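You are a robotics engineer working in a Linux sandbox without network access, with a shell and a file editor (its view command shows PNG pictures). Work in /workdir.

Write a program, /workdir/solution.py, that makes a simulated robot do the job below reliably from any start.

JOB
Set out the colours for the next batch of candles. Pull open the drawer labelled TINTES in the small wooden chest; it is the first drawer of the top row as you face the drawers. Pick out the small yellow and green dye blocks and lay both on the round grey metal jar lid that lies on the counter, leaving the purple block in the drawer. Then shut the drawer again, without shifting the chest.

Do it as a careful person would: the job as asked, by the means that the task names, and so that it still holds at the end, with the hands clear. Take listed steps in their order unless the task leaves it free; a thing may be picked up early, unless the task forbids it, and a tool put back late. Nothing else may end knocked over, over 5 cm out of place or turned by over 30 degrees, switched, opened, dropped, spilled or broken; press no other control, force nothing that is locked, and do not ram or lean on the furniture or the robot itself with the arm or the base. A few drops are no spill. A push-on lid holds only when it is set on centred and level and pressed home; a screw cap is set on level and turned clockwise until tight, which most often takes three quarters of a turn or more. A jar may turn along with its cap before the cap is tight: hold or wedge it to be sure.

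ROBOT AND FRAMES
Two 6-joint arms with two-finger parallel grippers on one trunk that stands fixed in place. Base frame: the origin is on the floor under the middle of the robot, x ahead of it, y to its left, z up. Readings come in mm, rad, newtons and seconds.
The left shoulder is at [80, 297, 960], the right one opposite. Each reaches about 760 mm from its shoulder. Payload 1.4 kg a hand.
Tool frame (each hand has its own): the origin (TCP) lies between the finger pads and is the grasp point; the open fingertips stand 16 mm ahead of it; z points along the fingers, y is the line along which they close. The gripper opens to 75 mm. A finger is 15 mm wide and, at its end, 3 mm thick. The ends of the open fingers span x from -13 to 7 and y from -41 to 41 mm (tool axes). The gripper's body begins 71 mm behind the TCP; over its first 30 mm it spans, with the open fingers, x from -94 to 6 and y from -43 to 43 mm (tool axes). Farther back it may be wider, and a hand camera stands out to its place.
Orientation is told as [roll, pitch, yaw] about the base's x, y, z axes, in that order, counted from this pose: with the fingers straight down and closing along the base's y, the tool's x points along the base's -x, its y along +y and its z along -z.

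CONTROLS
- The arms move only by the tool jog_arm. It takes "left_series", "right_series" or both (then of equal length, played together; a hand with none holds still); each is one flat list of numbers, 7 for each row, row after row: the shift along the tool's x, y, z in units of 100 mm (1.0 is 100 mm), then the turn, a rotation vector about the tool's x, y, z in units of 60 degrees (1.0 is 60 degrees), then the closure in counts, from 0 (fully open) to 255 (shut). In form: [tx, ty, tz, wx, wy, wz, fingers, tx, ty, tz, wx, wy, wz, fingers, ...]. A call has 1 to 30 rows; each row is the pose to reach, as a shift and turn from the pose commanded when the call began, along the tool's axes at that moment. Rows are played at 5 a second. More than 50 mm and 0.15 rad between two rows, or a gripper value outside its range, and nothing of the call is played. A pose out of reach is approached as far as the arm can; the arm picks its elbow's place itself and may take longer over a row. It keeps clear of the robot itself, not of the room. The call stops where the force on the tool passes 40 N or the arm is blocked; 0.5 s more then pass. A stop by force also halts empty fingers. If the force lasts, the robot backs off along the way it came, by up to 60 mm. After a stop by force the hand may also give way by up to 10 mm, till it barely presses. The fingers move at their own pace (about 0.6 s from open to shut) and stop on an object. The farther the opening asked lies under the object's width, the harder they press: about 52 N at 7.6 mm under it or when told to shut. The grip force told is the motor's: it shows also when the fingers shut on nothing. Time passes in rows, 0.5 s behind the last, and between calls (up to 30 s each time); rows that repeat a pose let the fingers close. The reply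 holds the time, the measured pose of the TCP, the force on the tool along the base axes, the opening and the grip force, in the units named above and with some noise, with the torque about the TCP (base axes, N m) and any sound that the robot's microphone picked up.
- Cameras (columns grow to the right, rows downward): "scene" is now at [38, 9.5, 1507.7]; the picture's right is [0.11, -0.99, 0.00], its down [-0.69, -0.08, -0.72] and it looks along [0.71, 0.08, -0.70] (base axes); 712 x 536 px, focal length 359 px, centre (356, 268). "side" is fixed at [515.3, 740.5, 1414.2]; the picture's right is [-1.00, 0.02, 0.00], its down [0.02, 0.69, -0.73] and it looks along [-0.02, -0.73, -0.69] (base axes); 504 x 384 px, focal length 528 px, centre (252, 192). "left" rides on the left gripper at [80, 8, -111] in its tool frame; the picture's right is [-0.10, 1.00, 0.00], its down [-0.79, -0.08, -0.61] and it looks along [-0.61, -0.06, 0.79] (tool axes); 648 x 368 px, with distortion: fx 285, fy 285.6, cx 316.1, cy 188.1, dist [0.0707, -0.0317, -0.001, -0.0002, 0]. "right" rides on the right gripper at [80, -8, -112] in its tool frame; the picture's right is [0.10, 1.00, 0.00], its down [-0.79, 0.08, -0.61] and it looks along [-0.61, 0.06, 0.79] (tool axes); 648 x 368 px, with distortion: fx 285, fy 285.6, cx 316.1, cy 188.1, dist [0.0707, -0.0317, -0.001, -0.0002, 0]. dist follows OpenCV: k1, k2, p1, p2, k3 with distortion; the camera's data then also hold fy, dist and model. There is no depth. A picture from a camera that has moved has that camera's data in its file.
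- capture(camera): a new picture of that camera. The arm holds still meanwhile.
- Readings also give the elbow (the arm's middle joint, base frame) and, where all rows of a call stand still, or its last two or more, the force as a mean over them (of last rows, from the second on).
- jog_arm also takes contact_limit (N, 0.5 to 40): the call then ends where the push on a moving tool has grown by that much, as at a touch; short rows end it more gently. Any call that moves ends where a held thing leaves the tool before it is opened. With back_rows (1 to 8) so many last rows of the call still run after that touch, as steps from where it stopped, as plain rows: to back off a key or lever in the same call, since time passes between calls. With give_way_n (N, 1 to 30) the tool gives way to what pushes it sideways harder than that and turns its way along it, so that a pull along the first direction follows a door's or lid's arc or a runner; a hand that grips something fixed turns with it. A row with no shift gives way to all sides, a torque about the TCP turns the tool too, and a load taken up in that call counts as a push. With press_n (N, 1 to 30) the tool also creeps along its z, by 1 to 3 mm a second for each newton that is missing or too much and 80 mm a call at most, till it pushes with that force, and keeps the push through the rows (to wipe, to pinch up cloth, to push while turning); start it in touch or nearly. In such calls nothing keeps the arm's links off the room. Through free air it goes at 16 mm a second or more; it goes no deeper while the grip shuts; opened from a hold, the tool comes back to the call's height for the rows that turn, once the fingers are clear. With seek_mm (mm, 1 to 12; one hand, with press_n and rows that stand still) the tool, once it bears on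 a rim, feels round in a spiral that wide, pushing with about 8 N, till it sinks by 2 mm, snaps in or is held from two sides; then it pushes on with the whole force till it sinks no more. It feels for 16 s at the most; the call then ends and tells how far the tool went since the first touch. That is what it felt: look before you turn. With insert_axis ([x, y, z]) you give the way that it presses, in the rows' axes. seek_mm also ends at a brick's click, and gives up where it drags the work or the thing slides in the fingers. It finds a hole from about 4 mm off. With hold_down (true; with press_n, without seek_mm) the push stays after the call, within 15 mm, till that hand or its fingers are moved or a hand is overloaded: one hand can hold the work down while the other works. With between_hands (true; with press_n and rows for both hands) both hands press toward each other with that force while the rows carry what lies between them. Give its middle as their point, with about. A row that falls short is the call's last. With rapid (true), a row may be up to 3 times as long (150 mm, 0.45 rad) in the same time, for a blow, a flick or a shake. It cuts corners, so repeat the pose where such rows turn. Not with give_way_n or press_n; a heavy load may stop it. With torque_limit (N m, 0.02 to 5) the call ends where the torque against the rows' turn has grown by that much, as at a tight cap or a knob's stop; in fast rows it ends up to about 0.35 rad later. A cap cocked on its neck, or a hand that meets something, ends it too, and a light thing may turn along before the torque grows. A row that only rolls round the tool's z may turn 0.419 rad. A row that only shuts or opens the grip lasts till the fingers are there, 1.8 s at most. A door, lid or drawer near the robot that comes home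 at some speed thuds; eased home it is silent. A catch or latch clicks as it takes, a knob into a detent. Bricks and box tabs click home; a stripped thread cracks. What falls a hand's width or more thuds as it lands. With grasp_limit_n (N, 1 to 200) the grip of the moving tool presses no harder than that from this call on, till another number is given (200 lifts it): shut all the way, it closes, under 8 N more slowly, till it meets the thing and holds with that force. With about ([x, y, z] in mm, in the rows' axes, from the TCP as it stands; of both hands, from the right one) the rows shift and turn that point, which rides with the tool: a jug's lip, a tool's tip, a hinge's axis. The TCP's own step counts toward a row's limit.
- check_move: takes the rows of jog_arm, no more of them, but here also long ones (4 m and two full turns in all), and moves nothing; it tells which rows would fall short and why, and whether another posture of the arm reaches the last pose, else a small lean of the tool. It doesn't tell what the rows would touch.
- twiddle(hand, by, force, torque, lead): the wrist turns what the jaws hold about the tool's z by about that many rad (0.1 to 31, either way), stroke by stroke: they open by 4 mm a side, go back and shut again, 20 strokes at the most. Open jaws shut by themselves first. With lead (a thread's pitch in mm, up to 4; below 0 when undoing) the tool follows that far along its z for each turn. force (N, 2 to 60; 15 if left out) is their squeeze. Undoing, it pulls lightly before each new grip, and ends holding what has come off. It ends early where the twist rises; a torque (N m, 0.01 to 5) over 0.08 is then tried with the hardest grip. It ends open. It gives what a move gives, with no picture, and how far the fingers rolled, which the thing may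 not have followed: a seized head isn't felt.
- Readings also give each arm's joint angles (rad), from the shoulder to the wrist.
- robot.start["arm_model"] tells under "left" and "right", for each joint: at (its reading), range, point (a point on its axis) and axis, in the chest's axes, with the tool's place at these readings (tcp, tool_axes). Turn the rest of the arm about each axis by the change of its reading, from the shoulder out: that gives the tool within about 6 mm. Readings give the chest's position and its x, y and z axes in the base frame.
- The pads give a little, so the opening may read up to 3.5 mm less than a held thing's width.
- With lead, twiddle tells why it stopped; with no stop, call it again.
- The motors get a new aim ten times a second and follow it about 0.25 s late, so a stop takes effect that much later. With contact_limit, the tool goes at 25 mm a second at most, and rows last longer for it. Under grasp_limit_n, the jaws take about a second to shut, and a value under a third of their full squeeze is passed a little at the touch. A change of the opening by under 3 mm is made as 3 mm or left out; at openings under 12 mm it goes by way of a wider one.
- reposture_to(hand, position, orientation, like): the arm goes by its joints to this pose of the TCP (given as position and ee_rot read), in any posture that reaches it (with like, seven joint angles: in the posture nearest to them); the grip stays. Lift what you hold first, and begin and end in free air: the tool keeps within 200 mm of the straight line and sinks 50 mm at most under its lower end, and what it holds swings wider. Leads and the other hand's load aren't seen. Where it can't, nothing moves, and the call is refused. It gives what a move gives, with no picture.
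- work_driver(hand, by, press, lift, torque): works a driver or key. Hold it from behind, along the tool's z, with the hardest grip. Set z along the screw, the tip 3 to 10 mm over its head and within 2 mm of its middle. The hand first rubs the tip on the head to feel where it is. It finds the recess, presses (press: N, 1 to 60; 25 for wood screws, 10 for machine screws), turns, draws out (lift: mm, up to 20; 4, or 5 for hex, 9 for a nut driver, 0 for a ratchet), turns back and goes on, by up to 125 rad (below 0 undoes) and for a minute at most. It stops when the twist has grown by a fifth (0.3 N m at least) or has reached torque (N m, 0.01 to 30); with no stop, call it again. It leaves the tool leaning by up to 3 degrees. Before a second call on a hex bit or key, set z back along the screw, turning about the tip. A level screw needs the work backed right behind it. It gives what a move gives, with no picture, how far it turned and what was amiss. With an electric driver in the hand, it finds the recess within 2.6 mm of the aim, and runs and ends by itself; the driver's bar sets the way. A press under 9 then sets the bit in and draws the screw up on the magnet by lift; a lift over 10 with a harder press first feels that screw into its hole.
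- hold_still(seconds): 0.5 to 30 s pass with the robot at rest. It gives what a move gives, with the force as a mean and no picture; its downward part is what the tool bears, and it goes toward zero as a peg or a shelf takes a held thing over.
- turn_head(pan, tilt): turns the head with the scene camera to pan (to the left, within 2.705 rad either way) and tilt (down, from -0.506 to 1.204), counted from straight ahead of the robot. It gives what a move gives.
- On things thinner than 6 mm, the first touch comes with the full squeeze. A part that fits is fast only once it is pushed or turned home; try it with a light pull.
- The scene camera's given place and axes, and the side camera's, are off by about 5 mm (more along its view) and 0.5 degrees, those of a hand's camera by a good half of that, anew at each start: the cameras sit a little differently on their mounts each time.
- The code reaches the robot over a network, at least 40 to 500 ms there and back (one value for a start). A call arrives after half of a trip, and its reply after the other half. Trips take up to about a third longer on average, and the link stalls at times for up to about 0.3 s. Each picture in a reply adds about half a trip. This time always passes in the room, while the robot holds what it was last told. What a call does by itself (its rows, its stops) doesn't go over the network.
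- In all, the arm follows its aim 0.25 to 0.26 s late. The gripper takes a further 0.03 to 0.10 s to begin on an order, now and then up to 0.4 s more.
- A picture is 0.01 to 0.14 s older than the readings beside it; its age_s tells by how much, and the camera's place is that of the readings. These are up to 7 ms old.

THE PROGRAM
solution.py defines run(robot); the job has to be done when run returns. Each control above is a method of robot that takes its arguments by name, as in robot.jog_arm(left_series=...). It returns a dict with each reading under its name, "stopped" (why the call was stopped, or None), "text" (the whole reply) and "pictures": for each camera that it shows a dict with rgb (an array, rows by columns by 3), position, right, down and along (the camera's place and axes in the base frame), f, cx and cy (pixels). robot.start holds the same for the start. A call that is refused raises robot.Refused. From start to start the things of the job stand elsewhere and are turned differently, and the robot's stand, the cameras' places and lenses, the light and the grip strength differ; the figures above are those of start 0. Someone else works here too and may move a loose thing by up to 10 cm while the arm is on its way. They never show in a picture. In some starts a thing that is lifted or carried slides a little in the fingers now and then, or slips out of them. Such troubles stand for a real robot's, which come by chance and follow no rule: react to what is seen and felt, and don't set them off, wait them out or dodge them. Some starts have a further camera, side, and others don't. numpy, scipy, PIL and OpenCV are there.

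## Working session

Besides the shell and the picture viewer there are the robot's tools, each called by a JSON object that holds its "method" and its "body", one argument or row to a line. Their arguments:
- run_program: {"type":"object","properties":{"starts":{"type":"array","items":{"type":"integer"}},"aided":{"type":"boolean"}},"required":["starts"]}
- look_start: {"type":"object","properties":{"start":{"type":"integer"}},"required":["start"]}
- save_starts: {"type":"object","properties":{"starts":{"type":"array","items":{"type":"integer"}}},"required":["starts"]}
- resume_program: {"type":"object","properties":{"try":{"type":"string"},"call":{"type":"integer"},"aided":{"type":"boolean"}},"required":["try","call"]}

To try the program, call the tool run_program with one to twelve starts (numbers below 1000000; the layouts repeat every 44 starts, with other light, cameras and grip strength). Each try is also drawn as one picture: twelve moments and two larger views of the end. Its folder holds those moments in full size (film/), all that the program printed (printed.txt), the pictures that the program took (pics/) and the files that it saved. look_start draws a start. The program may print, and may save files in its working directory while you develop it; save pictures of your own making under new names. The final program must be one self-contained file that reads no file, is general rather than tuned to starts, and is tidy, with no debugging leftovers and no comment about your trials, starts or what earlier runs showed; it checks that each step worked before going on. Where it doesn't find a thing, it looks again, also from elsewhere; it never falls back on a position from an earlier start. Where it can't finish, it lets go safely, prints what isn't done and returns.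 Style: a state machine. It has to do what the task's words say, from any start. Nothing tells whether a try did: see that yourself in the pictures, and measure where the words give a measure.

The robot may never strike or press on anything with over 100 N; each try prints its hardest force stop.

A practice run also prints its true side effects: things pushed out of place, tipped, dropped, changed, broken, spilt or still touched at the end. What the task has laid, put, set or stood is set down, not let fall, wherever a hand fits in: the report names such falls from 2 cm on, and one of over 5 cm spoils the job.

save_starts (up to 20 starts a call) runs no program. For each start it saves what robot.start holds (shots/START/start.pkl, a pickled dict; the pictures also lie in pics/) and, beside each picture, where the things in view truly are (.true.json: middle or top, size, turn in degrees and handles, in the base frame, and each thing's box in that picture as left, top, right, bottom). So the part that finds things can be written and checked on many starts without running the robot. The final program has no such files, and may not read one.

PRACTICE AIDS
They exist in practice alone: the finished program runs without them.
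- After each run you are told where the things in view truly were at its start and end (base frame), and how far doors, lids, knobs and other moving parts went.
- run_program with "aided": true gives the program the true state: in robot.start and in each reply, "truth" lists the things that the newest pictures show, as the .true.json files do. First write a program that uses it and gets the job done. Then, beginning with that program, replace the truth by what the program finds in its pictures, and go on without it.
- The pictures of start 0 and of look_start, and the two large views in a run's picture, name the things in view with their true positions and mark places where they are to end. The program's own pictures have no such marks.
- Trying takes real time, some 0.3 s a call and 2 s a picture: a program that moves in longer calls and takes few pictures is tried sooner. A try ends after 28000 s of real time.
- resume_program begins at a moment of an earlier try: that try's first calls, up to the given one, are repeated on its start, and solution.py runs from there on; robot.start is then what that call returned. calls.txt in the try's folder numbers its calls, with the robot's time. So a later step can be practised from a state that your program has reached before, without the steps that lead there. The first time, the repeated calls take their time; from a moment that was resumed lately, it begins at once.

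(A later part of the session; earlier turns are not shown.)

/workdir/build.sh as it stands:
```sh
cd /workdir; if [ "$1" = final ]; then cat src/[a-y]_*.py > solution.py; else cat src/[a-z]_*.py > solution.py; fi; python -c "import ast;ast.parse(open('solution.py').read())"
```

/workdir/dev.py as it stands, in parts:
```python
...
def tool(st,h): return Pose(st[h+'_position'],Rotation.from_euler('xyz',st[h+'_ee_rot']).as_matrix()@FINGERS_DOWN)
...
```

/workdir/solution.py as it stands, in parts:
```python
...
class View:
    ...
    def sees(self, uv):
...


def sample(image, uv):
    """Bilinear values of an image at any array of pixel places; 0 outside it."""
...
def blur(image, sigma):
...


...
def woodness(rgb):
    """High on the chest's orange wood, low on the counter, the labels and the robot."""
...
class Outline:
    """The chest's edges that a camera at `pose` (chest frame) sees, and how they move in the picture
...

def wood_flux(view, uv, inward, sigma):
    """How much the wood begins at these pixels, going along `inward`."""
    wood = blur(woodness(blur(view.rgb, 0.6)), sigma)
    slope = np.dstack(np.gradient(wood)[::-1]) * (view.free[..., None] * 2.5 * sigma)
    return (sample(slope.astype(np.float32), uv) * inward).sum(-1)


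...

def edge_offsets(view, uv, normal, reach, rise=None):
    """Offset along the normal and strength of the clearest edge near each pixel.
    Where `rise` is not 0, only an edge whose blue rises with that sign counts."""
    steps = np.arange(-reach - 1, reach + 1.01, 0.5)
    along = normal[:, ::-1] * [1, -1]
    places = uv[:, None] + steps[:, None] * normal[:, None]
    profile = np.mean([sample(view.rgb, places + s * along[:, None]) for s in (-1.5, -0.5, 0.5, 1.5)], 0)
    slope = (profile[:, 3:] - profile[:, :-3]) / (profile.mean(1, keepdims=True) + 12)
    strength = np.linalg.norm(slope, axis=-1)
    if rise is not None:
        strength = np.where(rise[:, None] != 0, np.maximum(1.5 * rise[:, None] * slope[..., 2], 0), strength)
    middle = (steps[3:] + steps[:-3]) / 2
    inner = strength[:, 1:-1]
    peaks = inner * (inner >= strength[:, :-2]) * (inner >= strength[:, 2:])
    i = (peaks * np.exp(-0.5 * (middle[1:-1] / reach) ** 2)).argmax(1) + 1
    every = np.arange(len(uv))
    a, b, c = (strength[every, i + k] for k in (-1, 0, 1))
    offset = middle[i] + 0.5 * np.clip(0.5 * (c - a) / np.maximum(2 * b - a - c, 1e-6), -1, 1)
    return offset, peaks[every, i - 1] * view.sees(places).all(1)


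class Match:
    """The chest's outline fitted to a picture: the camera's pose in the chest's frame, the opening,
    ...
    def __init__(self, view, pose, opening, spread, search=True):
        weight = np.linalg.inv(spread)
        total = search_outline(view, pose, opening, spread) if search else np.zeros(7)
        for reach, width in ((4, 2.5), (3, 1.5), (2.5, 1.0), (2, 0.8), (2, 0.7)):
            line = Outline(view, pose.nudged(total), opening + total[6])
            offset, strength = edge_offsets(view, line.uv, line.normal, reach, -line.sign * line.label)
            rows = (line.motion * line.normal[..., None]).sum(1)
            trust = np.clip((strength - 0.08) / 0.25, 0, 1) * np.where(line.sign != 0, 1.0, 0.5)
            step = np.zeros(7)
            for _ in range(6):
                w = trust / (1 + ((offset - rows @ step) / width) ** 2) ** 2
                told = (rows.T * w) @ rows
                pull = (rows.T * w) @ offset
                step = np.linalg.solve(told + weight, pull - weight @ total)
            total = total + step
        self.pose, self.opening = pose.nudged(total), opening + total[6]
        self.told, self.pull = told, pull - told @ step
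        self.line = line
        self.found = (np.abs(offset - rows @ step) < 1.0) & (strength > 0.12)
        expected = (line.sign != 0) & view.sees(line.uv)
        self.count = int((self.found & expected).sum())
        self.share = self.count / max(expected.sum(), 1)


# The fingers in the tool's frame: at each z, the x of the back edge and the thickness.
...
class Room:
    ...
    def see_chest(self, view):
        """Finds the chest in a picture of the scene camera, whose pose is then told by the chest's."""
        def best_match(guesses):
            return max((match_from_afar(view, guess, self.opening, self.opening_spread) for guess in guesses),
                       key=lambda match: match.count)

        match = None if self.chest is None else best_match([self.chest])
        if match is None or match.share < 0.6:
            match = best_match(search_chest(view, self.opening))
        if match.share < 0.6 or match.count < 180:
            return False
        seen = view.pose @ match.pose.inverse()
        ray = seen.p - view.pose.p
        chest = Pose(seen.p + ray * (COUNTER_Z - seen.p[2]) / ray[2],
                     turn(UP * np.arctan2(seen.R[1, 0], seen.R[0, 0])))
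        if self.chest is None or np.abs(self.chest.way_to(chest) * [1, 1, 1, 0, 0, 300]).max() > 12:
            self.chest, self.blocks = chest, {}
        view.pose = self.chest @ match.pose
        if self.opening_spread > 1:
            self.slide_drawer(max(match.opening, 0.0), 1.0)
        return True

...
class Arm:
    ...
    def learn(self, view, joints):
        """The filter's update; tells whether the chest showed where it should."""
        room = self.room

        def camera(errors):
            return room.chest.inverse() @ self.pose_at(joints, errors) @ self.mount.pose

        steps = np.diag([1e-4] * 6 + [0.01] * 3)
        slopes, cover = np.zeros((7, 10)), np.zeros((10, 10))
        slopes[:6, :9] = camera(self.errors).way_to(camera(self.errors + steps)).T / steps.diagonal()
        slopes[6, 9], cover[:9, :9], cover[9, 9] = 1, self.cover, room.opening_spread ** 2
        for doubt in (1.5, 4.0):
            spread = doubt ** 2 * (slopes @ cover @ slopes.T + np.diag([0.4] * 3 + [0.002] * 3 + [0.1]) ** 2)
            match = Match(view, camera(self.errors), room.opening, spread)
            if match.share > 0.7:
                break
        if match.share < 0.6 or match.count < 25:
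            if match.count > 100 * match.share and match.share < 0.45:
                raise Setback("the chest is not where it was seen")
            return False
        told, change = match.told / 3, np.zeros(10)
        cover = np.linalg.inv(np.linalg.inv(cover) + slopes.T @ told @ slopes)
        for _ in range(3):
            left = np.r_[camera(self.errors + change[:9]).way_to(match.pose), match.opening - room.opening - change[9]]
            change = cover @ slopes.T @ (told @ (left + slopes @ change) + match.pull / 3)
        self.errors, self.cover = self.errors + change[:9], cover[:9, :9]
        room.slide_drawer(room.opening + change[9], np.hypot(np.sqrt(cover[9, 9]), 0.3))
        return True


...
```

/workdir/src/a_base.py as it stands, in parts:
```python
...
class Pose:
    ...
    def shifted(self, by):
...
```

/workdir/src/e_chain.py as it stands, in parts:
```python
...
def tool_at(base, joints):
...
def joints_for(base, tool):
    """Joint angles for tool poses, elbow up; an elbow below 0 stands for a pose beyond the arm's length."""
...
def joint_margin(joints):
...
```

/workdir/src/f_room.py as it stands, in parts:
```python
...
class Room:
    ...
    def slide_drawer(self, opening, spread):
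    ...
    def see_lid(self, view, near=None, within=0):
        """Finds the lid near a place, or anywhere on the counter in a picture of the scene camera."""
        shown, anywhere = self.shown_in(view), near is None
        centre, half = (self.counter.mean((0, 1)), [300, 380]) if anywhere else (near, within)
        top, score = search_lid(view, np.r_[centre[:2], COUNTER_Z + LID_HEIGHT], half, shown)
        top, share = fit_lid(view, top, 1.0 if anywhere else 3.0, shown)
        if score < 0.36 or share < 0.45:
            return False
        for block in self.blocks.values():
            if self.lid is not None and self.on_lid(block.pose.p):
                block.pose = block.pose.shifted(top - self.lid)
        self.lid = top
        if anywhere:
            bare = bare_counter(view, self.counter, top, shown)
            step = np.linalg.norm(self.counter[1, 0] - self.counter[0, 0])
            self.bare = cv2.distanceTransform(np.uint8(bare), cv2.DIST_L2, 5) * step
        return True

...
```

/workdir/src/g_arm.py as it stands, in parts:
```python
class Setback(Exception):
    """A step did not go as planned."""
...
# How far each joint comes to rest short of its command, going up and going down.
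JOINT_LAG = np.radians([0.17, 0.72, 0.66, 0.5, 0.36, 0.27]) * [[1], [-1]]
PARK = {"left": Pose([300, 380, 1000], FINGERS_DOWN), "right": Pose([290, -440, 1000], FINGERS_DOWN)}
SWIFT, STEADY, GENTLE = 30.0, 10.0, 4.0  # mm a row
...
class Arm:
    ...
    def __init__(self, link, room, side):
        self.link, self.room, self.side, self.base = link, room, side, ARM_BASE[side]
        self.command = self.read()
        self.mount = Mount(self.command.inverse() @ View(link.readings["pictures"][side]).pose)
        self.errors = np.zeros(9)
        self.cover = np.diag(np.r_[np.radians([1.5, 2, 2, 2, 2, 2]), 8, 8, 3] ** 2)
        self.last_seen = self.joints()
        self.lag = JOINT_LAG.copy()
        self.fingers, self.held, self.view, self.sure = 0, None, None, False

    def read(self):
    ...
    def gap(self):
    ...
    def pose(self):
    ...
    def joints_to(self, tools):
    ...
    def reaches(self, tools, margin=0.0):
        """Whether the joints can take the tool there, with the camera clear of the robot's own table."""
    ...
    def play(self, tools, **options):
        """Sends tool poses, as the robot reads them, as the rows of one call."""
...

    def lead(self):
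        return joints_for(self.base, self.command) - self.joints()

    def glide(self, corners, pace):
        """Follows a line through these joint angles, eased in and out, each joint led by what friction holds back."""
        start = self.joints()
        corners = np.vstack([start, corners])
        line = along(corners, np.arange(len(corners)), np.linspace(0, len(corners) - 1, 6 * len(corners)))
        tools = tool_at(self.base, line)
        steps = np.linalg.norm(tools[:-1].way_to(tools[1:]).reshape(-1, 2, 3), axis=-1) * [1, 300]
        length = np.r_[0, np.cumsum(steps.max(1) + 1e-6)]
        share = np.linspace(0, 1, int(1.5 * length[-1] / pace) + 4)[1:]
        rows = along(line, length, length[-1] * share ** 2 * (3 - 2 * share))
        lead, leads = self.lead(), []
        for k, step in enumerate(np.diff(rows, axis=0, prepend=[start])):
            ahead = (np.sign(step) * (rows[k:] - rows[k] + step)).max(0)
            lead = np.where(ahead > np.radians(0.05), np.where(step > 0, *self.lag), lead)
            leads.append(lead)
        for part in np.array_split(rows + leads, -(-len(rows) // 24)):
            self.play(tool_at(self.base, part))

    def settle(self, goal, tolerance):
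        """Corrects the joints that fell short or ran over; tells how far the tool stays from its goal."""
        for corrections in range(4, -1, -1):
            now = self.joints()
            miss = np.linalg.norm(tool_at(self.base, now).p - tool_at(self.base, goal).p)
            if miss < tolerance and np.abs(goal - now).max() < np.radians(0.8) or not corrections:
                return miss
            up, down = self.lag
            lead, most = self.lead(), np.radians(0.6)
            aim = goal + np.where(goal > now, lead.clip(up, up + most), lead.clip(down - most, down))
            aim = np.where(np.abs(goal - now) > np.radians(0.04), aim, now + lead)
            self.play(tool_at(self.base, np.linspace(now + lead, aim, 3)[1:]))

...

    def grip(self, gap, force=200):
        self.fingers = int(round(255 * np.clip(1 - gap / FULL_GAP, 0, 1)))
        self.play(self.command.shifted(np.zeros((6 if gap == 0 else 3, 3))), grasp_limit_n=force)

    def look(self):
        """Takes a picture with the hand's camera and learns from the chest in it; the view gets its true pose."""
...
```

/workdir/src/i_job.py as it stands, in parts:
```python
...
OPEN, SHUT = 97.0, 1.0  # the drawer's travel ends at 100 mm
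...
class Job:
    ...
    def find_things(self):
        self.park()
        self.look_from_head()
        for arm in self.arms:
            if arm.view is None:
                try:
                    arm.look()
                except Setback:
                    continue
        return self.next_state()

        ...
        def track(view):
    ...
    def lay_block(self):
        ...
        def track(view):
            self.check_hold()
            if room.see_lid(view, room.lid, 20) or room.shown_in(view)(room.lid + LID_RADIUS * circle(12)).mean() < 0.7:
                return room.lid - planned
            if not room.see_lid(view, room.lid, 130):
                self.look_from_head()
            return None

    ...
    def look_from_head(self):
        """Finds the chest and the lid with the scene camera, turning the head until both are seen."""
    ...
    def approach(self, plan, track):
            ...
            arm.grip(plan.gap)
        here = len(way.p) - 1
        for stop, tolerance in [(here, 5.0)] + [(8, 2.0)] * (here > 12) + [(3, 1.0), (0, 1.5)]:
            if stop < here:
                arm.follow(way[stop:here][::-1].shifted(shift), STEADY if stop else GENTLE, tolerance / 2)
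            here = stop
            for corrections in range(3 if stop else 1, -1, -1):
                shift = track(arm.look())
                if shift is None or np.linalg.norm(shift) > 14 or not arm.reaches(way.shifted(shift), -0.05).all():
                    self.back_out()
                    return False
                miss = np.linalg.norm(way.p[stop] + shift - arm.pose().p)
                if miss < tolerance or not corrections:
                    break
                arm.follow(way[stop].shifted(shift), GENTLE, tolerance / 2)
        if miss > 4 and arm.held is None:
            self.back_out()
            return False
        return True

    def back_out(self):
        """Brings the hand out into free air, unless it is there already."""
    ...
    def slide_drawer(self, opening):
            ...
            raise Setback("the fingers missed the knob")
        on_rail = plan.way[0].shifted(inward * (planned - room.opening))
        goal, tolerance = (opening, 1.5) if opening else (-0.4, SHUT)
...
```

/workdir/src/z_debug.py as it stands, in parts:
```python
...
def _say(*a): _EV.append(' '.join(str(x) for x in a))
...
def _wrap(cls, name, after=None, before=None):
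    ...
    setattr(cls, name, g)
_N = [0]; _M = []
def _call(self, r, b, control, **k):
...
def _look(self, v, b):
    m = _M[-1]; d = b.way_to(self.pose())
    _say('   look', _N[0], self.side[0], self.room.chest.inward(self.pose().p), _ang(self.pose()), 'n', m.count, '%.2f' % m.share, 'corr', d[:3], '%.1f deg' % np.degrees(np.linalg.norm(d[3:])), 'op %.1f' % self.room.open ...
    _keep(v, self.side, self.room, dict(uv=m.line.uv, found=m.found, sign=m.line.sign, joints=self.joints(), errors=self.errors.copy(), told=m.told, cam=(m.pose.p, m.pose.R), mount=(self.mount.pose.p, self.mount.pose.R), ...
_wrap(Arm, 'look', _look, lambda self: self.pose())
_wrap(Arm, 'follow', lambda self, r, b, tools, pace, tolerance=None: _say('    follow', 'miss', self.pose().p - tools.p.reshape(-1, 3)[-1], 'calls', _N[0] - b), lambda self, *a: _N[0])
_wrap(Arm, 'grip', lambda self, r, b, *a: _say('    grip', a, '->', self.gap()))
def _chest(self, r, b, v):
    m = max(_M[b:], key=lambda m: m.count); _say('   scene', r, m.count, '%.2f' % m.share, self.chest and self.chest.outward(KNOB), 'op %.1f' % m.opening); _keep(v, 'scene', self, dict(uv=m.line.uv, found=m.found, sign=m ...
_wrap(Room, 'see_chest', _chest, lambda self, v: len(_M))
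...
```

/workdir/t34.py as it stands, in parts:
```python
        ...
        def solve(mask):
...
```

View /tmp/o.png

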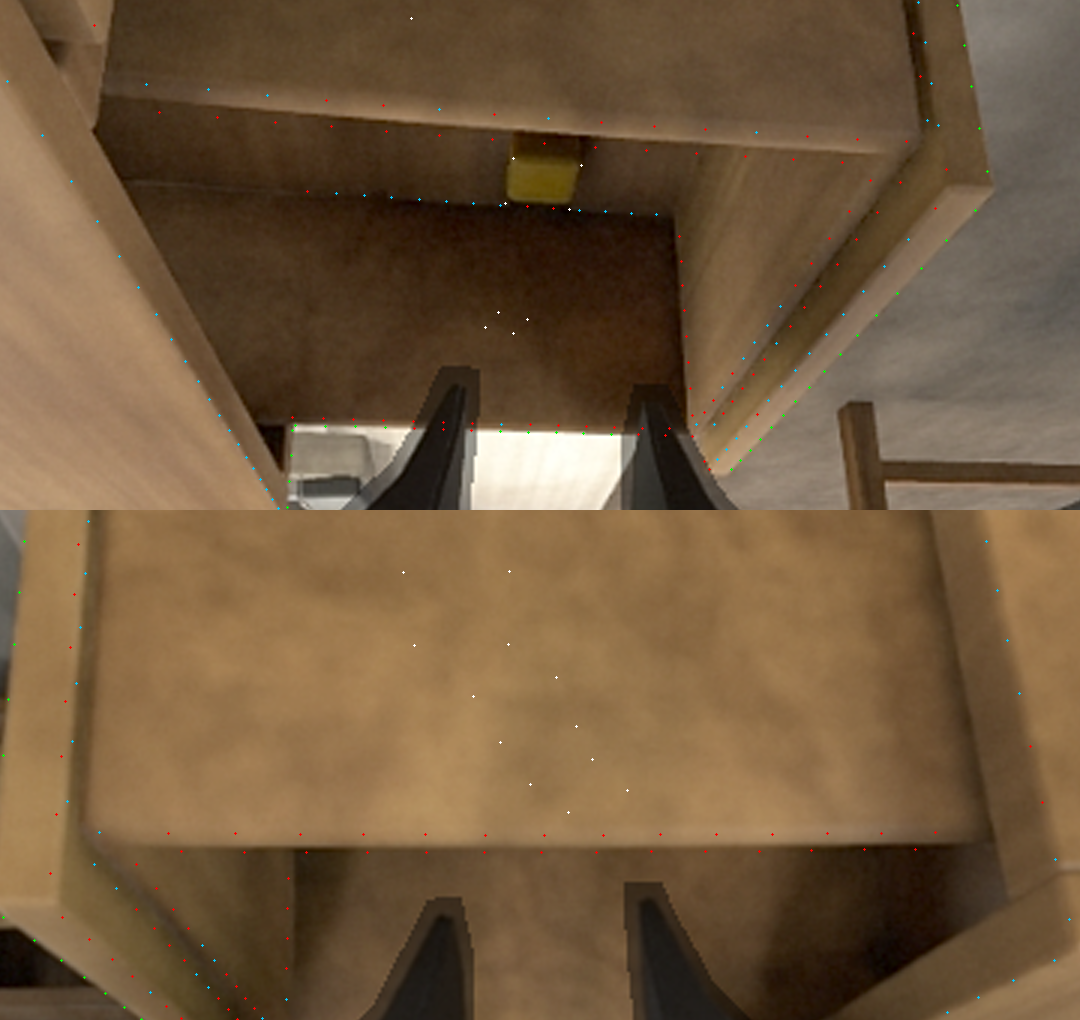

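```bash
cd /workdir && python - <<'E'
def sub(p,a,b):
    s=open(p).read(); assert s.count(a)==1,(p,a,s.count(a)); open(p,'w').write(s.replace(a,b))
def between(p,a,b,new):
    s=open(p).read(); i=s.index(a); j=s.index(b,i); open(p,'w').write(s[:i]+new+s[j:])
g='src/g_arm.py'
sub(g,'JOINT_LAG = np.radians([0.17, 0.72, 0.66, 0.5, 0.36, 0.27]) * [[1], [-1]]','JOINT_LAG = np.radians([[0.22, 0.54, 0.43, 0.22, 0.36, 0.17], [-0.22, -0.82, -0.43, -0.35, -0.34, -0.17]])')
sub(g,'        self.lag = JOINT_LAG.copy()\n','')
between(g,'    def lead(self):','    def glide','')
sub(g,'lead, leads = self.lead(), []','lead, leads = joints_for(self.base, self.command) - start, []')
sub(g,'np.where(step > 0, *self.lag)','np.where(step > 0, *JOINT_LAG)')
between(g,'    def settle(','    def grip(','''    def miss(self, tool):
        """How far the hand is from this pose; the arm cannot set its height as finely as the rest."""
        return np.linalg.norm((tool.p - self.pose().p) * [1, 1, 0.6])

    def settle(self, tool):
        """Corrects the joints that fell short of this pose or ran over."""
        goal = self.joints_to(tool)
        for _ in range(3):
            if self.miss(tool) < 1.0:
                break
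            share = np.clip((goal - self.joints()) / np.radians(0.1), -1, 1)
            self.play(tool_at(self.base, goal + np.abs(share) * np.where(share > 0, *JOINT_LAG))[None])

    def follow(self, tools, pace):
        """Glides through true poses."""
        joints = self.joints_to(tools).reshape(-1, 6)
        if joint_margin(joints).min() < -0.02 and joints[:, 2].min() < 0.1:
            raise Setback(f"the {self.side} arm cannot reach so far")
        self.glide(joints, pace)

''')
sub('src/f_room.py','if score < 0.36 or share < 0.45:','if score < 0.4 or share < 0.65:')
j='src/i_job.py'
between(j,'        here = len(way.p) - 1\n','        if miss > 4 and','''        here = len(way.p) - 1
        for stop, tolerance in [(here, 8.0)] + [(8, 4.0)] * (here > 12) + [(3, 2.0), (0, 1.5)]:
            if stop < here:
                arm.follow(way[stop:here][::-1].shifted(shift), STEADY if stop else GENTLE)
            here = stop
            for corrections in (2, 1, 0):
                if stop <= 3 or corrections < 2:
                    arm.settle(way[stop].shifted(shift))
                shift = track(arm.look())
                if shift is None or np.linalg.norm(shift) > 14 or not arm.reaches(way.shifted(shift), -0.05).all():
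                    self.back_out()
                    return False
                miss = arm.miss(way[stop].shifted(shift))
                if miss < tolerance:
                    break
''')
between(j,'        on_rail = plan.way[0]','            arm.look()\n            if arm.gap() < 11','''        rail, drag = arm.pose(), 0.0
        goal, tolerance = (opening, 2.0) if opening else (-0.4, SHUT)
        for _ in range(6):
            left = goal - room.opening
            if abs(left) < tolerance or opening and left < 0:
                break
            far, before = abs(left) > 14, arm.pose().p
            stroke = np.sign(left) * ((min(abs(left) - 8, 48) if far else abs(left)) + drag)
            rail = rail.shifted(inward * ((before - rail.p) @ inward))
            arm.follow(rail.shifted(-np.linspace(0, stroke, 6)[1:, None] * inward), STEADY if far else GENTLE / 2)
            gone = (before - arm.pose().p) @ inward
            drag = np.clip(abs(stroke) - abs(gone), 0, 7)
            room.slide_drawer(room.opening + gone, 2.0)
''')
sub(j,'''            if not room.see_lid(view, room.lid, 130):
                self.look_from_head()
''','''            if not room.see_lid(view, room.lid, 130):
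                raise Setback("the lid is not where it was seen")
''')
z='src/z_debug.py'
between(z,"_wrap(Arm, 'look'","_wrap(Arm, 'grip'","""_wrap(Arm, 'look', _look, lambda self: self.pose())
_wrap(Arm, 'learn', None, lambda self, v, j: _PRIOR.update(errors=self.errors.copy(), cover=self.cover.copy(), opening=self.room.opening, spread=self.room.opening_spread, joints=j, first=len(_M)))
_wrap(Arm, 'follow', lambda self, r, b, tools, pace: _say('    follow', 'miss', self.pose().p - tools.p.reshape(-1, 3)[-1], 'calls', _N[0] - b), lambda self, *a: _N[0])
_wrap(Arm, 'settle', lambda self, r, b, tool: _N[0] > b and _say('    settle', 'miss', self.pose().p - tool.p, 'calls', _N[0] - b), lambda self, *a: _N[0])
""")
sub(z,"_N = [0]; _M = []","_N = [0]; _M = []; _PRIOR = {}")
sub(z,"count=m.count, share=m.share))","count=m.count, share=m.share, prior=dict(_PRIOR), side=self.side, held=self.held is not None))")
E
sed -n '/def approach/,/def back_out/p' src/i_job.py; grep -rn "out of reach\|short" runs/00[4-9]*/calls.txt | head -5
```

```text
    def approach(self, plan, track):
        """Goes in along the plan's way by stages, looking and correcting at each. `track` tells from a view how far
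        the goal has moved, or None. Tells whether the hand got there; if not, it is back in free air."""
        arm, way, shift = plan.arm, plan.way, np.zeros(3)
        self.travel(arm, way[-1])
        if arm.held is None:
            arm.grip(plan.gap)
        here = len(way.p) - 1
        for stop, tolerance in [(here, 8.0)] + [(8, 4.0)] * (here > 12) + [(3, 2.0), (0, 1.5)]:
            if stop < here:
                arm.follow(way[stop:here][::-1].shifted(shift), STEADY if stop else GENTLE)
            here = stop
            for corrections in (2, 1, 0):
                if stop <= 3 or corrections < 2:
                    arm.settle(way[stop].shifted(shift))
                shift = track(arm.look())
                if shift is None or np.linalg.norm(shift) > 14 or not arm.reaches(way.shifted(shift), -0.05).all():
                    self.back_out()
                    return False
                miss = arm.miss(way[stop].shifted(shift))
                if miss < tolerance:
                    break
        if miss > 4 and arm.held is None:
            self.back_out()
            return False
        return True

    def back_out(self):
```

```bash
cd /workdir && cat > ed.py <<'E'
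def sub(p,a,b):
    s=open(p).read(); assert s.count(a)==1,(p,a,s.count(a)); open(p,'w').write(s.replace(a,b))
def between(p,a,b,new):
    s=open(p).read(); i=s.index(a); j=s.index(b,i) if b else len(s); open(p,'w').write(s[:i]+new+s[j:])
A,B,C,D,E,F,G,H,J,Z=['src/'+n+'.py' for n in 'a_base b_chest c_hand d_things e_chain f_room g_arm h_plan i_job z_debug'.split()]
E
python - <<'E'
from ed import *
between(B,'def wood_flux','def edge_offsets','''def edge_flux(view, uv, normal, sign, sigma):
    """How much of an edge runs through these pixels: of the wood's colour, or where `sign` is 0, of the light."""
    rgb = blur(view.rgb, 0.6)
    layers = blur(np.dstack([woodness(rgb), np.log(rgb.mean(-1) + 15)]), sigma)
    slopes = sample(np.float32(np.dstack(np.gradient(layers, axis=(1, 0))) * view.free[..., None] * 2.5 * sigma), uv)
    wood, light = np.moveaxis(slopes[..., :2] * normal[:, :1] + slopes[..., 2:] * normal[:, 1:], -1, 0)
    return np.where(sign != 0, sign * wood, 0.2 * np.minimum(np.abs(light), 0.6))


def search_outline(view, pose, opening, spread):
    """Coarse match of the outline to the picture: a random search that narrows round its best draws."""
    random = np.random.default_rng(0)
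    line = Outline(view, pose, opening)
    use = random.permutation(np.flatnonzero(view.sees(line.uv) | (line.sign != 0)))[:300]
    if len(use) < 20:
        return np.zeros(7)
    weight = np.linalg.inv(spread)
    mean, cover = np.zeros(7), spread
    for sigma in (6, 5, 4, 3, 2.5, 2, 1.5):
        draws = random.multivariate_normal(mean, cover, 1500)
        uv = line.uv[use] + (line.motion[use] @ draws.T).transpose(2, 0, 1)
        score = edge_flux(view, uv, line.normal[use], line.sign[use], sigma).sum(1)
        score -= 0.15 * ((draws @ weight) * draws).sum(1)
        best = draws[np.argsort(-score)[:50]]
        mean, cover = best.mean(0), 1.5 * np.cov(best.T) + 1e-4 * spread
    return mean


''')
sub(B,'''        self.share = self.count / max(expected.sum(), 1)
''','''        self.share = self.count / max(expected.sum(), 1)
        self.change = total
''')
between(G,'        for doubt in (1.5, 4.0):','        if match.share < 0.6 or','''        spread = slopes @ cover @ slopes.T + np.diag([0.4] * 3 + [0.002] * 3 + [0.1]) ** 2
        matches = []
        for doubt, search in ((1.5, False), (1.5, True), (4.0, True)):
            matches.append(Match(view, camera(self.errors), room.opening, doubt ** 2 * spread, search))
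            match = max(matches, key=lambda m: m.found.sum() - 0.3 * m.change @ np.linalg.solve(spread, m.change))
            if match.share > (0.7 if search else 0.9):
                break
''')
sub(Z,"    m = _M[-1]; d =","    m = max(_M[_PRIOR['first']:], key=lambda m: m.found.sum()); d =")
E
sh build.sh && wc -l solution.py
```

```text
1593 solution.py
```

{"method": "run_program", "body": {
  "starts": [0,1,3,6,11,23]
}}

```text
start 0: the program ran to its end; ended at 218 s after 127 calls; force stops 0; side effects: none; picture: runs/016_start0/film.png
truly, at the start (base frame, mm): dye drawer middle [599.0, 111.0, 830.0], slid to 0.0 (shut 0.0, open 100.0); metal jar lid middle [718.0, 278.0, 726.0], turned -162.0 degrees; wick drawer middle [599.0, 4.0, 830.0], slid to 0.0 (shut 0.0, open 100.0); tag drawer middle [599.0, -103.0, 830.0], slid to 0.0 (shut 0.0, open 100.0); clip drawer middle [599.0, 111.0, 753.0], slid to 0.0 (shut 0.0, open 100.0); cork drawer middle [599.0, 4.0, 753.0], slid to 0.0 (shut 0.0, open 100.0); small drawer chest middle [620.0, 4.0, 801.0], turned -90.0 degrees; sundries drawer middle [599.0, -103.0, 753.0], slid to 0.0 (shut 0.0, open 100.0); flat brush middle [654.0, 380.0, 757.0], turned -170.0 degrees
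truly, at the end (base frame, mm): dye drawer middle [599.0, 111.0, 830.0], slid to -0.0 (shut 0.0, open 100.0); wax dye block middle [733.0, 285.0, 736.0], turned 13.0 degrees; metal jar lid middle [718.0, 278.0, 726.0], turned -162.0 degrees; wax dye block middle [705.0, 279.0, 736.0], turned -1.0 degrees; flat brush middle [654.0, 380.0, 757.0], turned -170.0 degrees
truly, parts that move: dye drawer slides from 0 (shut) to 100 (open) mm: 0 at the start, 0 to 96.2 on the way, -0 at the end; wick drawer slides from 0 (shut) to 100 (open) mm: 0 at the start, 0 to 0 on the way, 0 at the end; tag drawer slides from 0 (shut) to 100 (open) mm: 0 at the start, 0 to 0 on the way, 0 at the end; clip drawer slides from 0 (shut) to 100 (open) mm: 0 at the start, 0 to 0 on the way, 0 at the end; cork drawer slides from 0 (shut) to 100 (open) mm: 0 at the start, 0 to 0 on the way, 0 at the end; sundries drawer slides from 0 (shut) to 100 (open) mm: 0 at the start, 0 to 0 on the way, 0 at the end; black hot plate dial turns from 0 (shut) to 180 (open) degrees: 0 at the start, 0 to 0 on the way, 0 at the end
Done: the yellow and the green block lie on the lid, and the drawer is shut.
FT OD FB PB LB FB FB PB LB FB FB SD CJ | calls 127 pics 40 cpu 19

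start 1: the program ran to its end; ended at 616 s after 296 calls; force stops 0; side effects: none; picture: runs/016_start1/film.png
truly, at the start (base frame, mm): dye drawer middle [649.0, -24.0, 830.0], slid to 0.0 (shut 0.0, open 100.0); metal jar lid middle [556.0, 206.0, 726.0], turned -112.0 degrees; tag drawer middle [649.0, -238.0, 830.0], slid to 0.0 (shut 0.0, open 100.0)
truly, at the end (base frame, mm): dye drawer middle [649.0, -24.0, 830.0], slid to 0.0 (shut 0.0, open 100.0); metal jar lid middle [556.0, 206.0, 726.0], turned -112.0 degrees; wax dye block middle [494.0, 122.0, 724.0], turned -90.0 degrees; black hot plate dial middle [641.0, 525.0, 786.0], turned to 0.0 degrees (shut 0.0, open 180.0); tag drawer middle [649.0, -238.0, 830.0], slid to 0.0 (shut 0.0, open 100.0)
truly, parts that move: dye drawer slides from 0 (shut) to 100 (open) mm: 0 at the start, 0 to 96.3 on the way, 0 at the end; tag drawer slides from 0 (shut) to 100 (open) mm: 0 at the start, 0 to 0 on the way, 0 at the end; black hot plate dial turns from 0 (shut) to 180 (open) degrees: 0 at the start, 0 to 0 on the way, 0 at the end; clip drawer slides from 0 (shut) to 100 (open) mm: 0 at the start, 0 to 0 on the way, 0 at the end; wick drawer slides from 0 (shut) to 100 (open) mm: 0 at the start, 0 to 0 on the way, 0 at the end; cork drawer slides from 0 (shut) to 100 (open) mm: 0 at the start, 0 to 0 on the way, 0 at the end; sundries drawer slides from 0 (shut) to 100 (open) mm: 0 at the start, 0 to 0 on the way, 0 at the end
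LAY_BLOCK: the lid is not where it was seen
LAY_BLOCK: the lid is not where it was seen
LAY_BLOCK: the lid is not where it was seen
LAY_BLOCK: the lid is not where it was seen
LAY_BLOCK: the lid is not where it was seen
LAY_BLOCK: the lid is not where it was seen
LAY_BLOCK: the lid is not where it was seen
LAY_BLOCK: the lid is not where it was seen
LAY_BLOCK: the lid is not where it was seen
LAY_BLOCK: the lid is not where it was seen
LAY_BLOCK: the lid is not where it was seen
LAY_BLOCK: the lid is not where it was seen
LAY_BLOCK: the lid is not where it was seen
LAY_BLOCK: the lid is not where it was seen
LAY_BLOCK: the lid is not where it was seen
Not done: the green block is not on the lid; the yellow block is not on the lid
FT OD FB PB LB FB PB LB R FT LB R FT LB R FT LB R FT LB R FT LB R FT LB R FT LB R FT LB R FT LB R FT LB R FT LB R FT LB R FT LB R FT LB GU R R | calls 296 pics 80 cpu 55

start 3: the program ran to its end; ended at 749 s after 438 calls; force stops 0; side effects: dye chip yellow was dropped, not set down; dye chip green was dropped, not set down; picture: runs/016_start3/film.png
truly, at the start (base frame, mm): dye drawer middle [617.0, -73.0, 830.0], slid to 0.0 (shut 0.0, open 100.0); metal jar lid middle [567.0, 184.0, 726.0], turned -37.0 degrees; flat brush middle [604.0, 330.0, 757.0], turned -170.0 degrees; tag drawer middle [617.0, -287.0, 830.0], slid to 0.0 (shut 0.0, open 100.0); sundries drawer middle [617.0, -287.0, 753.0], slid to 0.0 (shut 0.0, open 100.0); clip drawer middle [617.0, -73.0, 753.0], slid to 0.0 (shut 0.0, open 100.0); black hot plate dial middle [541.0, 525.0, 786.0], turned to 0.0 degrees (shut 0.0, open 180.0); long plywood board middle [645.0, -725.0, 729.0], turned -93.0 degrees
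truly, at the end (base frame, mm): dye drawer middle [617.0, -73.0, 830.0], slid to 0.1 (shut 0.0, open 100.0); wax dye block middle [587.0, 179.0, 736.0], turned -20.0 degrees; metal jar lid middle [570.0, 184.0, 726.0], turned -37.0 degrees; wax dye block middle [564.0, 198.0, 736.0], turned 10.0 degrees; black hot plate dial middle [541.0, 525.0, 786.0], turned to 0.0 degrees (shut 0.0, open 180.0); flat brush middle [604.0, 330.0, 757.0], turned -170.0 degrees; tag drawer middle [617.0, -287.0, 830.0], slid to 0.0 (shut 0.0, open 100.0); rounded board middle [430.0, 665.0, 736.0], turned -93.0 degrees; melting pot middle [670.0, 525.0, 896.0], turned -105.0 degrees; sundries drawer middle [617.0, -287.0, 753.0], slid to 0.0 (shut 0.0, open 100.0); wick drawer middle [617.0, -180.0, 830.0], slid to 0.0 (shut 0.0, open 100.0); black hot plate middle [670.0, 525.0, 784.0], turned -90.0 degrees
truly, parts that move: dye drawer slides from 0 (shut) to 100 (open) mm: 0 at the start, 0 to 96.6 on the way, 0.1 at the end; tag drawer slides from 0 (shut) to 100 (open) mm: 0 at the start, 0 to 0 on the way, 0 at the end; sundries drawer slides from 0 (shut) to 100 (open) mm: 0 at the start, 0 to 0 on the way, 0 at the end; clip drawer slides from 0 (shut) to 100 (open) mm: 0 at the start, 0 to 0 on the way, 0 at the end; black hot plate dial turns from 0 (shut) to 180 (open) degrees: 0 at the start, 0 to 0 on the way, 0 at the end; wick drawer slides from 0 (shut) to 100 (open) mm: 0 at the start, 0 to 0 on the way, 0 at the end; cork drawer slides from 0 (shut) to 100 (open) mm: 0 at the start, 0 to 0 on the way, 0 at the end
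LAY_BLOCK: the lid is not where it was seen
FIND_THINGS: the left arm stopped: stopped in row 5 (left hand): the held thing left the tool; the commanded pose is now the measured one
LAY_BLOCK: the lid is not where it was seen
LAY_BLOCK: the lid is not where it was seen
FIND_THINGS: the left arm stopped: stopped in row 13 (left hand): the held thing left the tool; the commanded pose is now the measured one
LAY_BLOCK: the lid is not where it was seen
LAY_BLOCK: the lid is not where it was seen
FIND_THINGS: the right arm stopped: stopped in row 5 (right hand): the held thing left the tool; the commanded pose is now the measured one
Done: the yellow and the green block lie on the lid, and the drawer is shut.
FT OD FB PB LB FB PB LB R FT R FT OD FB PB LB R FT LB R FT R FT FB PB LB R FT LB FB FB PB LB R FT R FT FB PB LB FB FB PB FB PB FB PB LB FB FB SD CJ | calls 438 pics 124 cpu 73

start 6: the program ran to its end; ended at 745 s after 312 calls; force stops 0; side effects: dye chip green tipped; dye chip green on the floor; dye chip green was dropped, not set down; picture: runs/016_start6/film.png
truly, at the start (base frame, mm): dye drawer middle [430.0, -123.0, 830.0], slid to 0.0 (shut 0.0, open 100.0); metal jar lid middle [464.0, 151.0, 726.0], turned -71.0 degrees; wick drawer middle [430.0, -230.0, 830.0], slid to 0.0 (shut 0.0, open 100.0); small drawer chest middle [451.0, -230.0, 801.0], turned -90.0 degrees; tag drawer middle [430.0, -337.0, 830.0], slid to 0.0 (shut 0.0, open 100.0); cork drawer middle [430.0, -230.0, 753.0], slid to 0.0 (shut 0.0, open 100.0); clip drawer middle [430.0, -123.0, 753.0], slid to 0.0 (shut 0.0, open 100.0); sundries drawer middle [430.0, -337.0, 753.0], slid to 0.0 (shut 0.0, open 100.0); flat brush middle [654.0, 279.0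, 757.0], turned -170.0 degrees
truly, at the end (base frame, mm): dye drawer middle [430.0, -123.0, 830.0], slid to 0.2 (shut 0.0, open 100.0); metal jar lid middle [464.0, 151.0, 726.0], turned -71.0 degrees; tag drawer middle [430.0, -337.0, 830.0], slid to 0.0 (shut 0.0, open 100.0); sundries drawer middle [430.0, -337.0, 753.0], slid to 0.0 (shut 0.0, open 100.0); wick drawer middle [430.0, -230.0, 830.0], slid to 0.0 (shut 0.0, open 100.0); small drawer chest middle [451.0, -230.0, 801.0], turned -90.0 degrees; cork drawer middle [430.0, -230.0, 753.0], slid to 0.0 (shut 0.0, open 100.0); cork stopper middle [461.0, -242.0, 742.0], turned -90.0 degrees; black hot plate dial middle [591.0, 475.0, 786.0], turned to 0.0 degrees (shut 0.0, open 180.0); rounded board middle [480.0, 615.0, 736.0], turned -93.0 degrees; clip drawer middle [430.0, -123.0, 753.0], slid to 0.0 (shut 0.0, open 100.0); flat brush middle [654.0, 279.0, 757.0], turned -170.0 degrees; melting pot middle [720.0, 475.0, 896.0], turned -105.0 degrees
truly, parts that move: dye drawer slides from 0 (shut) to 100 (open) mm: 0 at the start, 0 to 99 on the way, 0.2 at the end; wick drawer slides from 0 (shut) to 100 (open) mm: 0 at the start, 0 to 0 on the way, 0 at the end; tag drawer slides from 0 (shut) to 100 (open) mm: 0 at the start, 0 to 0 on the way, 0 at the end; cork drawer slides from 0 (shut) to 100 (open) mm: 0 at the start, 0 to 0 on the way, 0 at the end; clip drawer slides from 0 (shut) to 100 (open) mm: 0 at the start, 0 to 0 on the way, 0 at the end; sundries drawer slides from 0 (shut) to 100 (open) mm: 0 at the start, 0 to 0 on the way, 0 at the end; black hot plate dial turns from 0 (shut) to 180 (open) degrees: 0 at the start, 0 to 0 on the way, 0 at the end
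LAY_BLOCK: the lid is not where it was seen
LAY_BLOCK: the lid is not where it was seen
LAY_BLOCK: the left arm stopped: stopped in row 7 (left hand): the held thing left the tool; the commanded pose is now the measured one
FIND_BLOCK: the green block is nowhere to be seen
FIND_BLOCK: the green block is nowhere to be seen
FIND_BLOCK: the green block is nowhere to be seen
FIND_BLOCK: the green block is nowhere to be seen
FIND_BLOCK: the green block is nowhere to be seen
FIND_BLOCK: the green block is nowhere to be seen
FIND_BLOCK: the green block is nowhere to be seen
FIND_BLOCK: the green block is nowhere to be seen
FIND_BLOCK: the green block is nowhere to be seen
FIND_BLOCK: the green block is nowhere to be seen
FIND_BLOCK: the green block is nowhere to be seen
FIND_BLOCK: the green block is nowhere to be seen
Not done: the green block is not on the lid; the yellow block is not on the lid
FT OD FB PB LB R FT LB R FT LB R FT FB R FT FB R FT FB R FT FB R FT FB R FT FB R FT FB R FT FB R FT FB R FT FB R FT FB R FT FB GU R R | calls 312 pics 114 cpu 140

start 11: the program ran to its end; ended at 371 s after 229 calls; force stops 0; side effects: none; picture: runs/016_start11/film.png
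truly, at the start (base frame, mm): dye drawer middle [631.0, -123.0, 830.0], slid to 0.0 (shut 0.0, open 100.0); metal jar lid middle [704.0, 173.0, 726.0], turned -62.0 degrees; wick drawer middle [631.0, -230.0, 830.0], slid to 0.0 (shut 0.0, open 100.0); tag drawer middle [631.0, -337.0, 830.0], slid to 0.0 (shut 0.0, open 100.0); small drawer chest middle [652.0, -230.0, 801.0], turned -90.0 degrees; cork drawer middle [631.0, -230.0, 753.0], slid to 0.0 (shut 0.0, open 100.0); clip drawer middle [631.0, -123.0, 753.0], slid to 0.0 (shut 0.0, open 100.0); sundries drawer middle [631.0, -337.0, 753.0], slid to 0.0 (shut 0.0, open 100.0); flat brush middle [604.0, 279.0, 757.0], turned -170.0 degrees
truly, at the end (base frame, mm): dye drawer middle [631.0, -123.0, 830.0], slid to -0.0 (shut 0.0, open 100.0); wax dye block middle [711.0, 173.0, 736.0], turned -89.0 degrees; metal jar lid middle [704.0, 173.0, 726.0], turned -62.0 degrees; wax dye block middle [692.0, 185.0, 736.0], turned 90.0 degrees; black hot plate dial middle [541.0, 475.0, 786.0], turned to 0.0 degrees (shut 0.0, open 180.0); rounded board middle [430.0, 615.0, 736.0], turned -93.0 degrees; tag drawer middle [631.0, -337.0, 830.0], slid to 0.0 (shut 0.0, open 100.0); flat brush middle [604.0, 279.0, 757.0], turned -170.0 degrees; melting pot middle [670.0, 475.0, 896.0], turned -105.0 degrees; wick drawer middle [631.0, -230.0, 830.0], slid to 0.0 (shut 0.0, open 100.0); sundries drawer middle [631.0, -337.0, 753.0], slid to 0.0 (shut 0.0, open 100.0); black hot plate middle [670.0, 475.0, 784.0], turned -90.0 degrees
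truly, parts that move: dye drawer slides from 0 (shut) to 100 (open) mm: 0 at the start, 0 to 98.8 on the way, -0 at the end; wick drawer slides from 0 (shut) to 100 (open) mm: 0 at the start, 0 to 0 on the way, 0 at the end; tag drawer slides from 0 (shut) to 100 (open) mm: 0 at the start, 0 to 0 on the way, 0 at the end; cork drawer slides from 0 (shut) to 100 (open) mm: 0 at the start, 0 to 0 on the way, 0 at the end; clip drawer slides from 0 (shut) to 100 (open) mm: 0 at the start, 0 to 0 on the way, 0 at the end; sundries drawer slides from 0 (shut) to 100 (open) mm: 0 at the start, 0 to 0 on the way, 0 at the end; black hot plate dial turns from 0 (shut) to 180 (open) degrees: 0 at the start, 0 to 0 on the way, 0 at the end
Done: the yellow and the green block lie on the lid, and the drawer is shut.
FT OD FB PB LB FB PB LB FB FB PB LB FB FB PB LB FB FB SD CJ | calls 229 pics 65 cpu 38

start 23: the program ran to its end; ended at 566 s after 339 calls; force stops 0; side effects: none; picture: runs/016_start23/film.png
truly, at the start (base frame, mm): dye drawer middle [375.0, -73.0, 830.0], slid to 0.0 (shut 0.0, open 100.0); metal jar lid middle [382.0, 230.0, 726.0], turned 116.0 degrees; tag drawer middle [375.0, -287.0, 830.0], slid to 0.0 (shut 0.0, open 100.0); sundries drawer middle [375.0, -287.0, 753.0], slid to 0.0 (shut 0.0, open 100.0); wick drawer middle [375.0, -180.0, 830.0], slid to 0.0 (shut 0.0, open 100.0); small drawer chest middle [396.0, -180.0, 801.0], turned -90.0 degrees; cork drawer middle [375.0, -180.0, 753.0], slid to 0.0 (shut 0.0, open 100.0); clip drawer middle [375.0, -73.0, 753.0], slid to 0.0 (shut 0.0, open 100.0); long plywood board middle [645.0, -725.0, 729.0], turned -93.0 degrees; flat brush middle [604.0, 329.0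, 757.0], turned -170.0 degrees
truly, at the end (base frame, mm): dye drawer middle [275.0, -73.0, 830.0], slid to 100.0 (shut 0.0, open 100.0); wax dye block middle [264.0, -49.0, 814.0], turned -90.0 degrees; metal jar lid middle [382.0, 230.0, 726.0], turned 116.0 degrees; wax dye block middle [276.0, -73.0, 814.0], turned -70.0 degrees; tag drawer middle [375.0, -287.0, 830.0], slid to 0.0 (shut 0.0, open 100.0); sundries drawer middle [375.0, -287.0, 753.0], slid to 0.0 (shut 0.0, open 100.0); wick drawer middle [375.0, -180.0, 830.0], slid to 0.0 (shut 0.0, open 100.0); small drawer chest middle [396.0, -180.0, 801.0], turned -90.0 degrees; black hot plate dial middle [541.0, 525.0, 786.0], turned to 0.0 degrees (shut 0.0, open 180.0); cork drawer middle [375.0, -180.0, 753.0], slid to 0.0 (shut 0.0, open 100.0); flat brush middle [604.0, 329.0, 757.0], turned -170.0 degrees; wax dye block middle [288.0, -97.0, 814.0], turned -50.0 degrees; rounded board middle [430.0, 665.0, 736.0], turned -93.0 degrees; melting pot middle [670.0, 525.0, 896.0], turned -105.0 degrees
truly, parts that move: dye drawer slides from 0 (shut) to 100 (open) mm: 0 at the start, 0 to 100 on the way, 100 at the end; tag drawer slides from 0 (shut) to 100 (open) mm: 0 at the start, 0 to 0 on the way, 0 at the end; sundries drawer slides from 0 (shut) to 100 (open) mm: 0 at the start, 0 to 0 on the way, 0 at the end; wick drawer slides from 0 (shut) to 100 (open) mm: 0 at the start, 0 to 0 on the way, 0 at the end; cork drawer slides from 0 (shut) to 100 (open) mm: 0 at the start, 0 to 0 on the way, 0 at the end; clip drawer slides from 0 (shut) to 100 (open) mm: 0 at the start, 0 to 0 on the way, 0 at the end; black hot plate dial turns from 0 (shut) to 180 (open) degrees: 0 at the start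, 0 to 0 on the way, 0 at the end
OPEN_DRAWER: the chest is not where it was seen
OPEN_DRAWER: the chest is not where it was seen
OPEN_DRAWER: the chest is not where it was seen
OPEN_DRAWER: the fingers missed the knob
OPEN_DRAWER: the fingers missed the knob
OPEN_DRAWER: the chest is not where it was seen
OPEN_DRAWER: the fingers missed the knob
OPEN_DRAWER: the chest is not where it was seen
OPEN_DRAWER: the fingers missed the knob
OPEN_DRAWER: the fingers missed the knob
OPEN_DRAWER: the chest is not where it was seen
OPEN_DRAWER: the fingers missed the knob
OPEN_DRAWER: the chest is not where it was seen
OPEN_DRAWER: the chest is not where it was seen
OPEN_DRAWER: the chest is not where it was seen
Not done: the green block is not on the lid; the yellow block is not on the lid
FT OD R FT OD R FT OD R FT OD R FT OD R FT OD R FT OD R FT OD R FT OD R FT OD R FT OD R FT OD R FT OD R FT OD R FT OD GU R R | calls 339 pics 73 cpu 60
```

```bash
cd /workdir && grep -v "^      call" runs/016_start3/events.txt | cut -c1-150 | awk '/== pick_block/{c++} c>=1' | head -90
```

```text
== pick_block green call 30 t 54.9
  plan_pick right c4.6 [519.8 -93.7 828.8] (101 -15 -4) g31 n14
    grip (np.float64(30.511537189534224),) -> 30.3
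   look 35 r [-52.   97.8 169.6] (100 -14 -4) n 60 0.92 corr [ 0.5 -2.5 -1. ] 0.6 deg op 96.3 
     fit_block green [520.1 -90.5 814. ] yaw 21 h 8 fill 0.72
    follow miss [-0.6 -0.1 -0.2] calls 1
   look 37 r [-46.9 103.5 148.1] (101 -15 -4) n 49 0.84 corr [ 0.1 -0.5 -0.3] 0.3 deg op 96.5 
     fit_block green [520. -91. 814.] yaw 21 h 8 fill 0.73
    follow miss [-1.   0.4 -1.4] calls 1
    settle miss [-0.3 -0.6 -1.3] calls 3
   look 42 r [-46.4 105.  122.7] (101 -15 -4) n 34 0.77 corr [-0.7  1.5  0.2] 0.3 deg op 96.5 
     fit_block green [519.9 -91.5 814. ] yaw 21 h 8 fill 0.20
    follow miss [ 0.4 -0.   0.5] calls 1
   look 44 r [-45.6 104.6 109.3] (101 -15 -4) n 37 0.88 corr [-0.5  0.5  0. ] 0.2 deg op 96.6 
     fit_block none
    grip (0, 15) -> 13.3
    follow miss [ 0.5 -0.6 -0.9] calls 1
== lay_block green call 46 t 88.7
  plan_laying right c9.3 [545.2 160.  751.5] (40 -55 -10) g23 n11
  plan_laying right c0.3 [424.2  71.  739.9] (30 -15 0) g23 n11
   look 49 r [-143.7  267.6   67.7] (30 -14 0) n 56 0.95 corr [-2.9  0.  -2.3] 0.6 deg op 96.6 
    follow miss [0.1 0.2 0.7] calls 1
   look 51 r [-140.6  268.6   35.6] (30 -15 0) n 48 1.00 corr [ 0.2 -0.3  0.1] 0.1 deg op 96.6 
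    follow miss [-2.3 -0.6 -0.9] calls 1
    settle miss [0.3 0.2 0. ] calls 1
   look 54 r [-140.6  268.4   20. ] (30 -15 0) n 43 0.98 corr [ 0.  -0.5  0.2] 0.1 deg op 96.6 
    grip (np.float64(23.01742583165673),) -> 23.3
    follow miss [ 0.3 -1.9 -3.1] calls 1
== find_block green call 56 t 107.5
   look 60 l [-93.8 235.5 113.9] (20 13 -30) n 180 0.91 corr [ -1.5   3.1 -10.7] 1.2 deg op 93.2 
     spot green [422.3  69.7 720. ] 1.00
     fit_block green [423.3  68.7 724. ] yaw 27 h 8 fill 0.81
     spot yellow [455.3  86.7 720. ] 0.08
     spot purple [333.3 -21.3 720. ] 0.00
== pick_block green call 60 t 122.7
  plan_pick left c0.9 [424.4  69.3 737.1] (27 10 0) g28 n11
    grip (np.float64(28.0),) -> 28.1
   look 63 l [-142.3  268.8   65.9] (27 10 0) n 37 0.93 corr [ 1.8  0.2 -0.1] 0.4 deg op 93.1 
     fit_block green [423.8  69.2 724. ] yaw 27 h 8 fill 0.80
    follow miss [ 0.3 -1.2  1.3] calls 1
    settle miss [ 0.2 -0.5  0.9] calls 2
   look 67 l [-139.7  267.2   33.1] (27 10 -0) n 35 0.92 corr [0.2 0.1 0.1] 0.0 deg op 93.1 
     fit_block green [423.3  68.7 724. ] yaw 27 h 8 fill 0.81
    follow miss [ 0.  -0.2  0.3] calls 1
   look 69 l [-140.8  266.9   17.2] (27 10 -0) n 28 1.00 corr [-0.1  0.1 -0.1] 0.0 deg op 93.1 
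     fit_block green [423.3  68.7 724. ] yaw 30 h 8 fill 0.79
    grip (0, 15) -> 13.3
    follow miss [ 0.2  0.1 -1.1] calls 1
== lay_block green call 71 t 142.9
  plan_laying left c0.5 [562.2 178.5 749.5] (-120 10 0) g23 n11
   look 74 l [  0.3 376.9  80.6] (-119 10 0) n 23 1.00 corr [0. 0. 0.] 0.0 deg op 93.1 UNSURE
     search_lid [571.8 173.8 732. ] 0.73
     fit_lid [571.4 172.9 734.3] 0.79
    follow miss [0.3 0.9 0.6] calls 1
    settle miss [-0.2 -0.5  0.8] calls 1
   look 77 l [ -1.7 382.9  47.7] (-120 10 -0) n 17 0.94 corr [0. 0. 0.] 0.0 deg op 93.1 UNSURE
     search_lid [571.4 170.9 732. ] 0.80
     fit_lid [570.  170.4 733.6] 0.83
    settle miss [-0.9  0.3 -1.3] calls 3
   look 81 l [ -3.8 381.2  44.9] (-120 10 -0) n 17 0.94 corr [0. 0. 0.] 0.0 deg op 93.1 UNSURE
     search_lid [572.  170.4 732. ] 0.73
     fit_lid [571.  172.  734.7] 0.49
    follow miss [-0.5 -0.7  3.9] calls 1
    settle miss [ 1.7 -0.2  3.9] calls 3
   look 86 l [ -1.1 380.7  35.1] (-120 10 0) n 17 1.00 corr [0. 0. 0.] 0.0 deg op 93.1 UNSURE
     search_lid [572.  172.4 732. ] 0.79
     fit_lid [571.2 171.5 733.1] 0.73
    settle miss [ 1.9 -0.6  4.3] calls 3
   look 90 l [  0.3 381.4  35. ] (-120 10 0) n 17 1.00 corr [0. 0. 0.] 0.0 deg op 93.1 UNSURE
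     search_lid [573.2 173.5 732. ] 0.80
     fit_lid [573.6 173.7 731.9] 0.63
     search_lid [573.2 173.5 732. ] 0.80
     fit_lid [573.6 173.7 731.9] 0.63
!! LAY_BLOCK: the lid is not where it was seen
== recover green call 90 t 168.2
    follow miss [-0.1  0.6 -2.7] calls 1
== find_things green call 91 t 171.3
!! FIND_THINGS: the left arm stopped: stopped in row 5 (left hand): the held thing left the tool; the commanded pose is now the measured one
== recover green call 93 t 177.6
    grip (23.0,) -> 22.9
== find_things green call 94 t 179.1
   scene True 486 0.95 [547.  -90.5 828. ] op 90.5
     search_lid [572. 166. 732.] 0.69
     fit_lid [572.3 165.8 732. ] 0.96
== open_drawer green call 97 t 183.3
  plan_knob left c0.2 [449.4 -90.4 833.7] (-0 -45 0) g40 n11
    grip (40.0,) -> 40.0
   look 101 l [-135.6  107.6  152.8] (-1 -44 1) n 357 0.98 corr [ 4.6  1.5 -4.9] 2.0 deg op 91.2 
    follow miss [ 1.4 -0.7  4.1] calls 1
    settle miss [ 0.4 -1.9  2.1] calls 3
```

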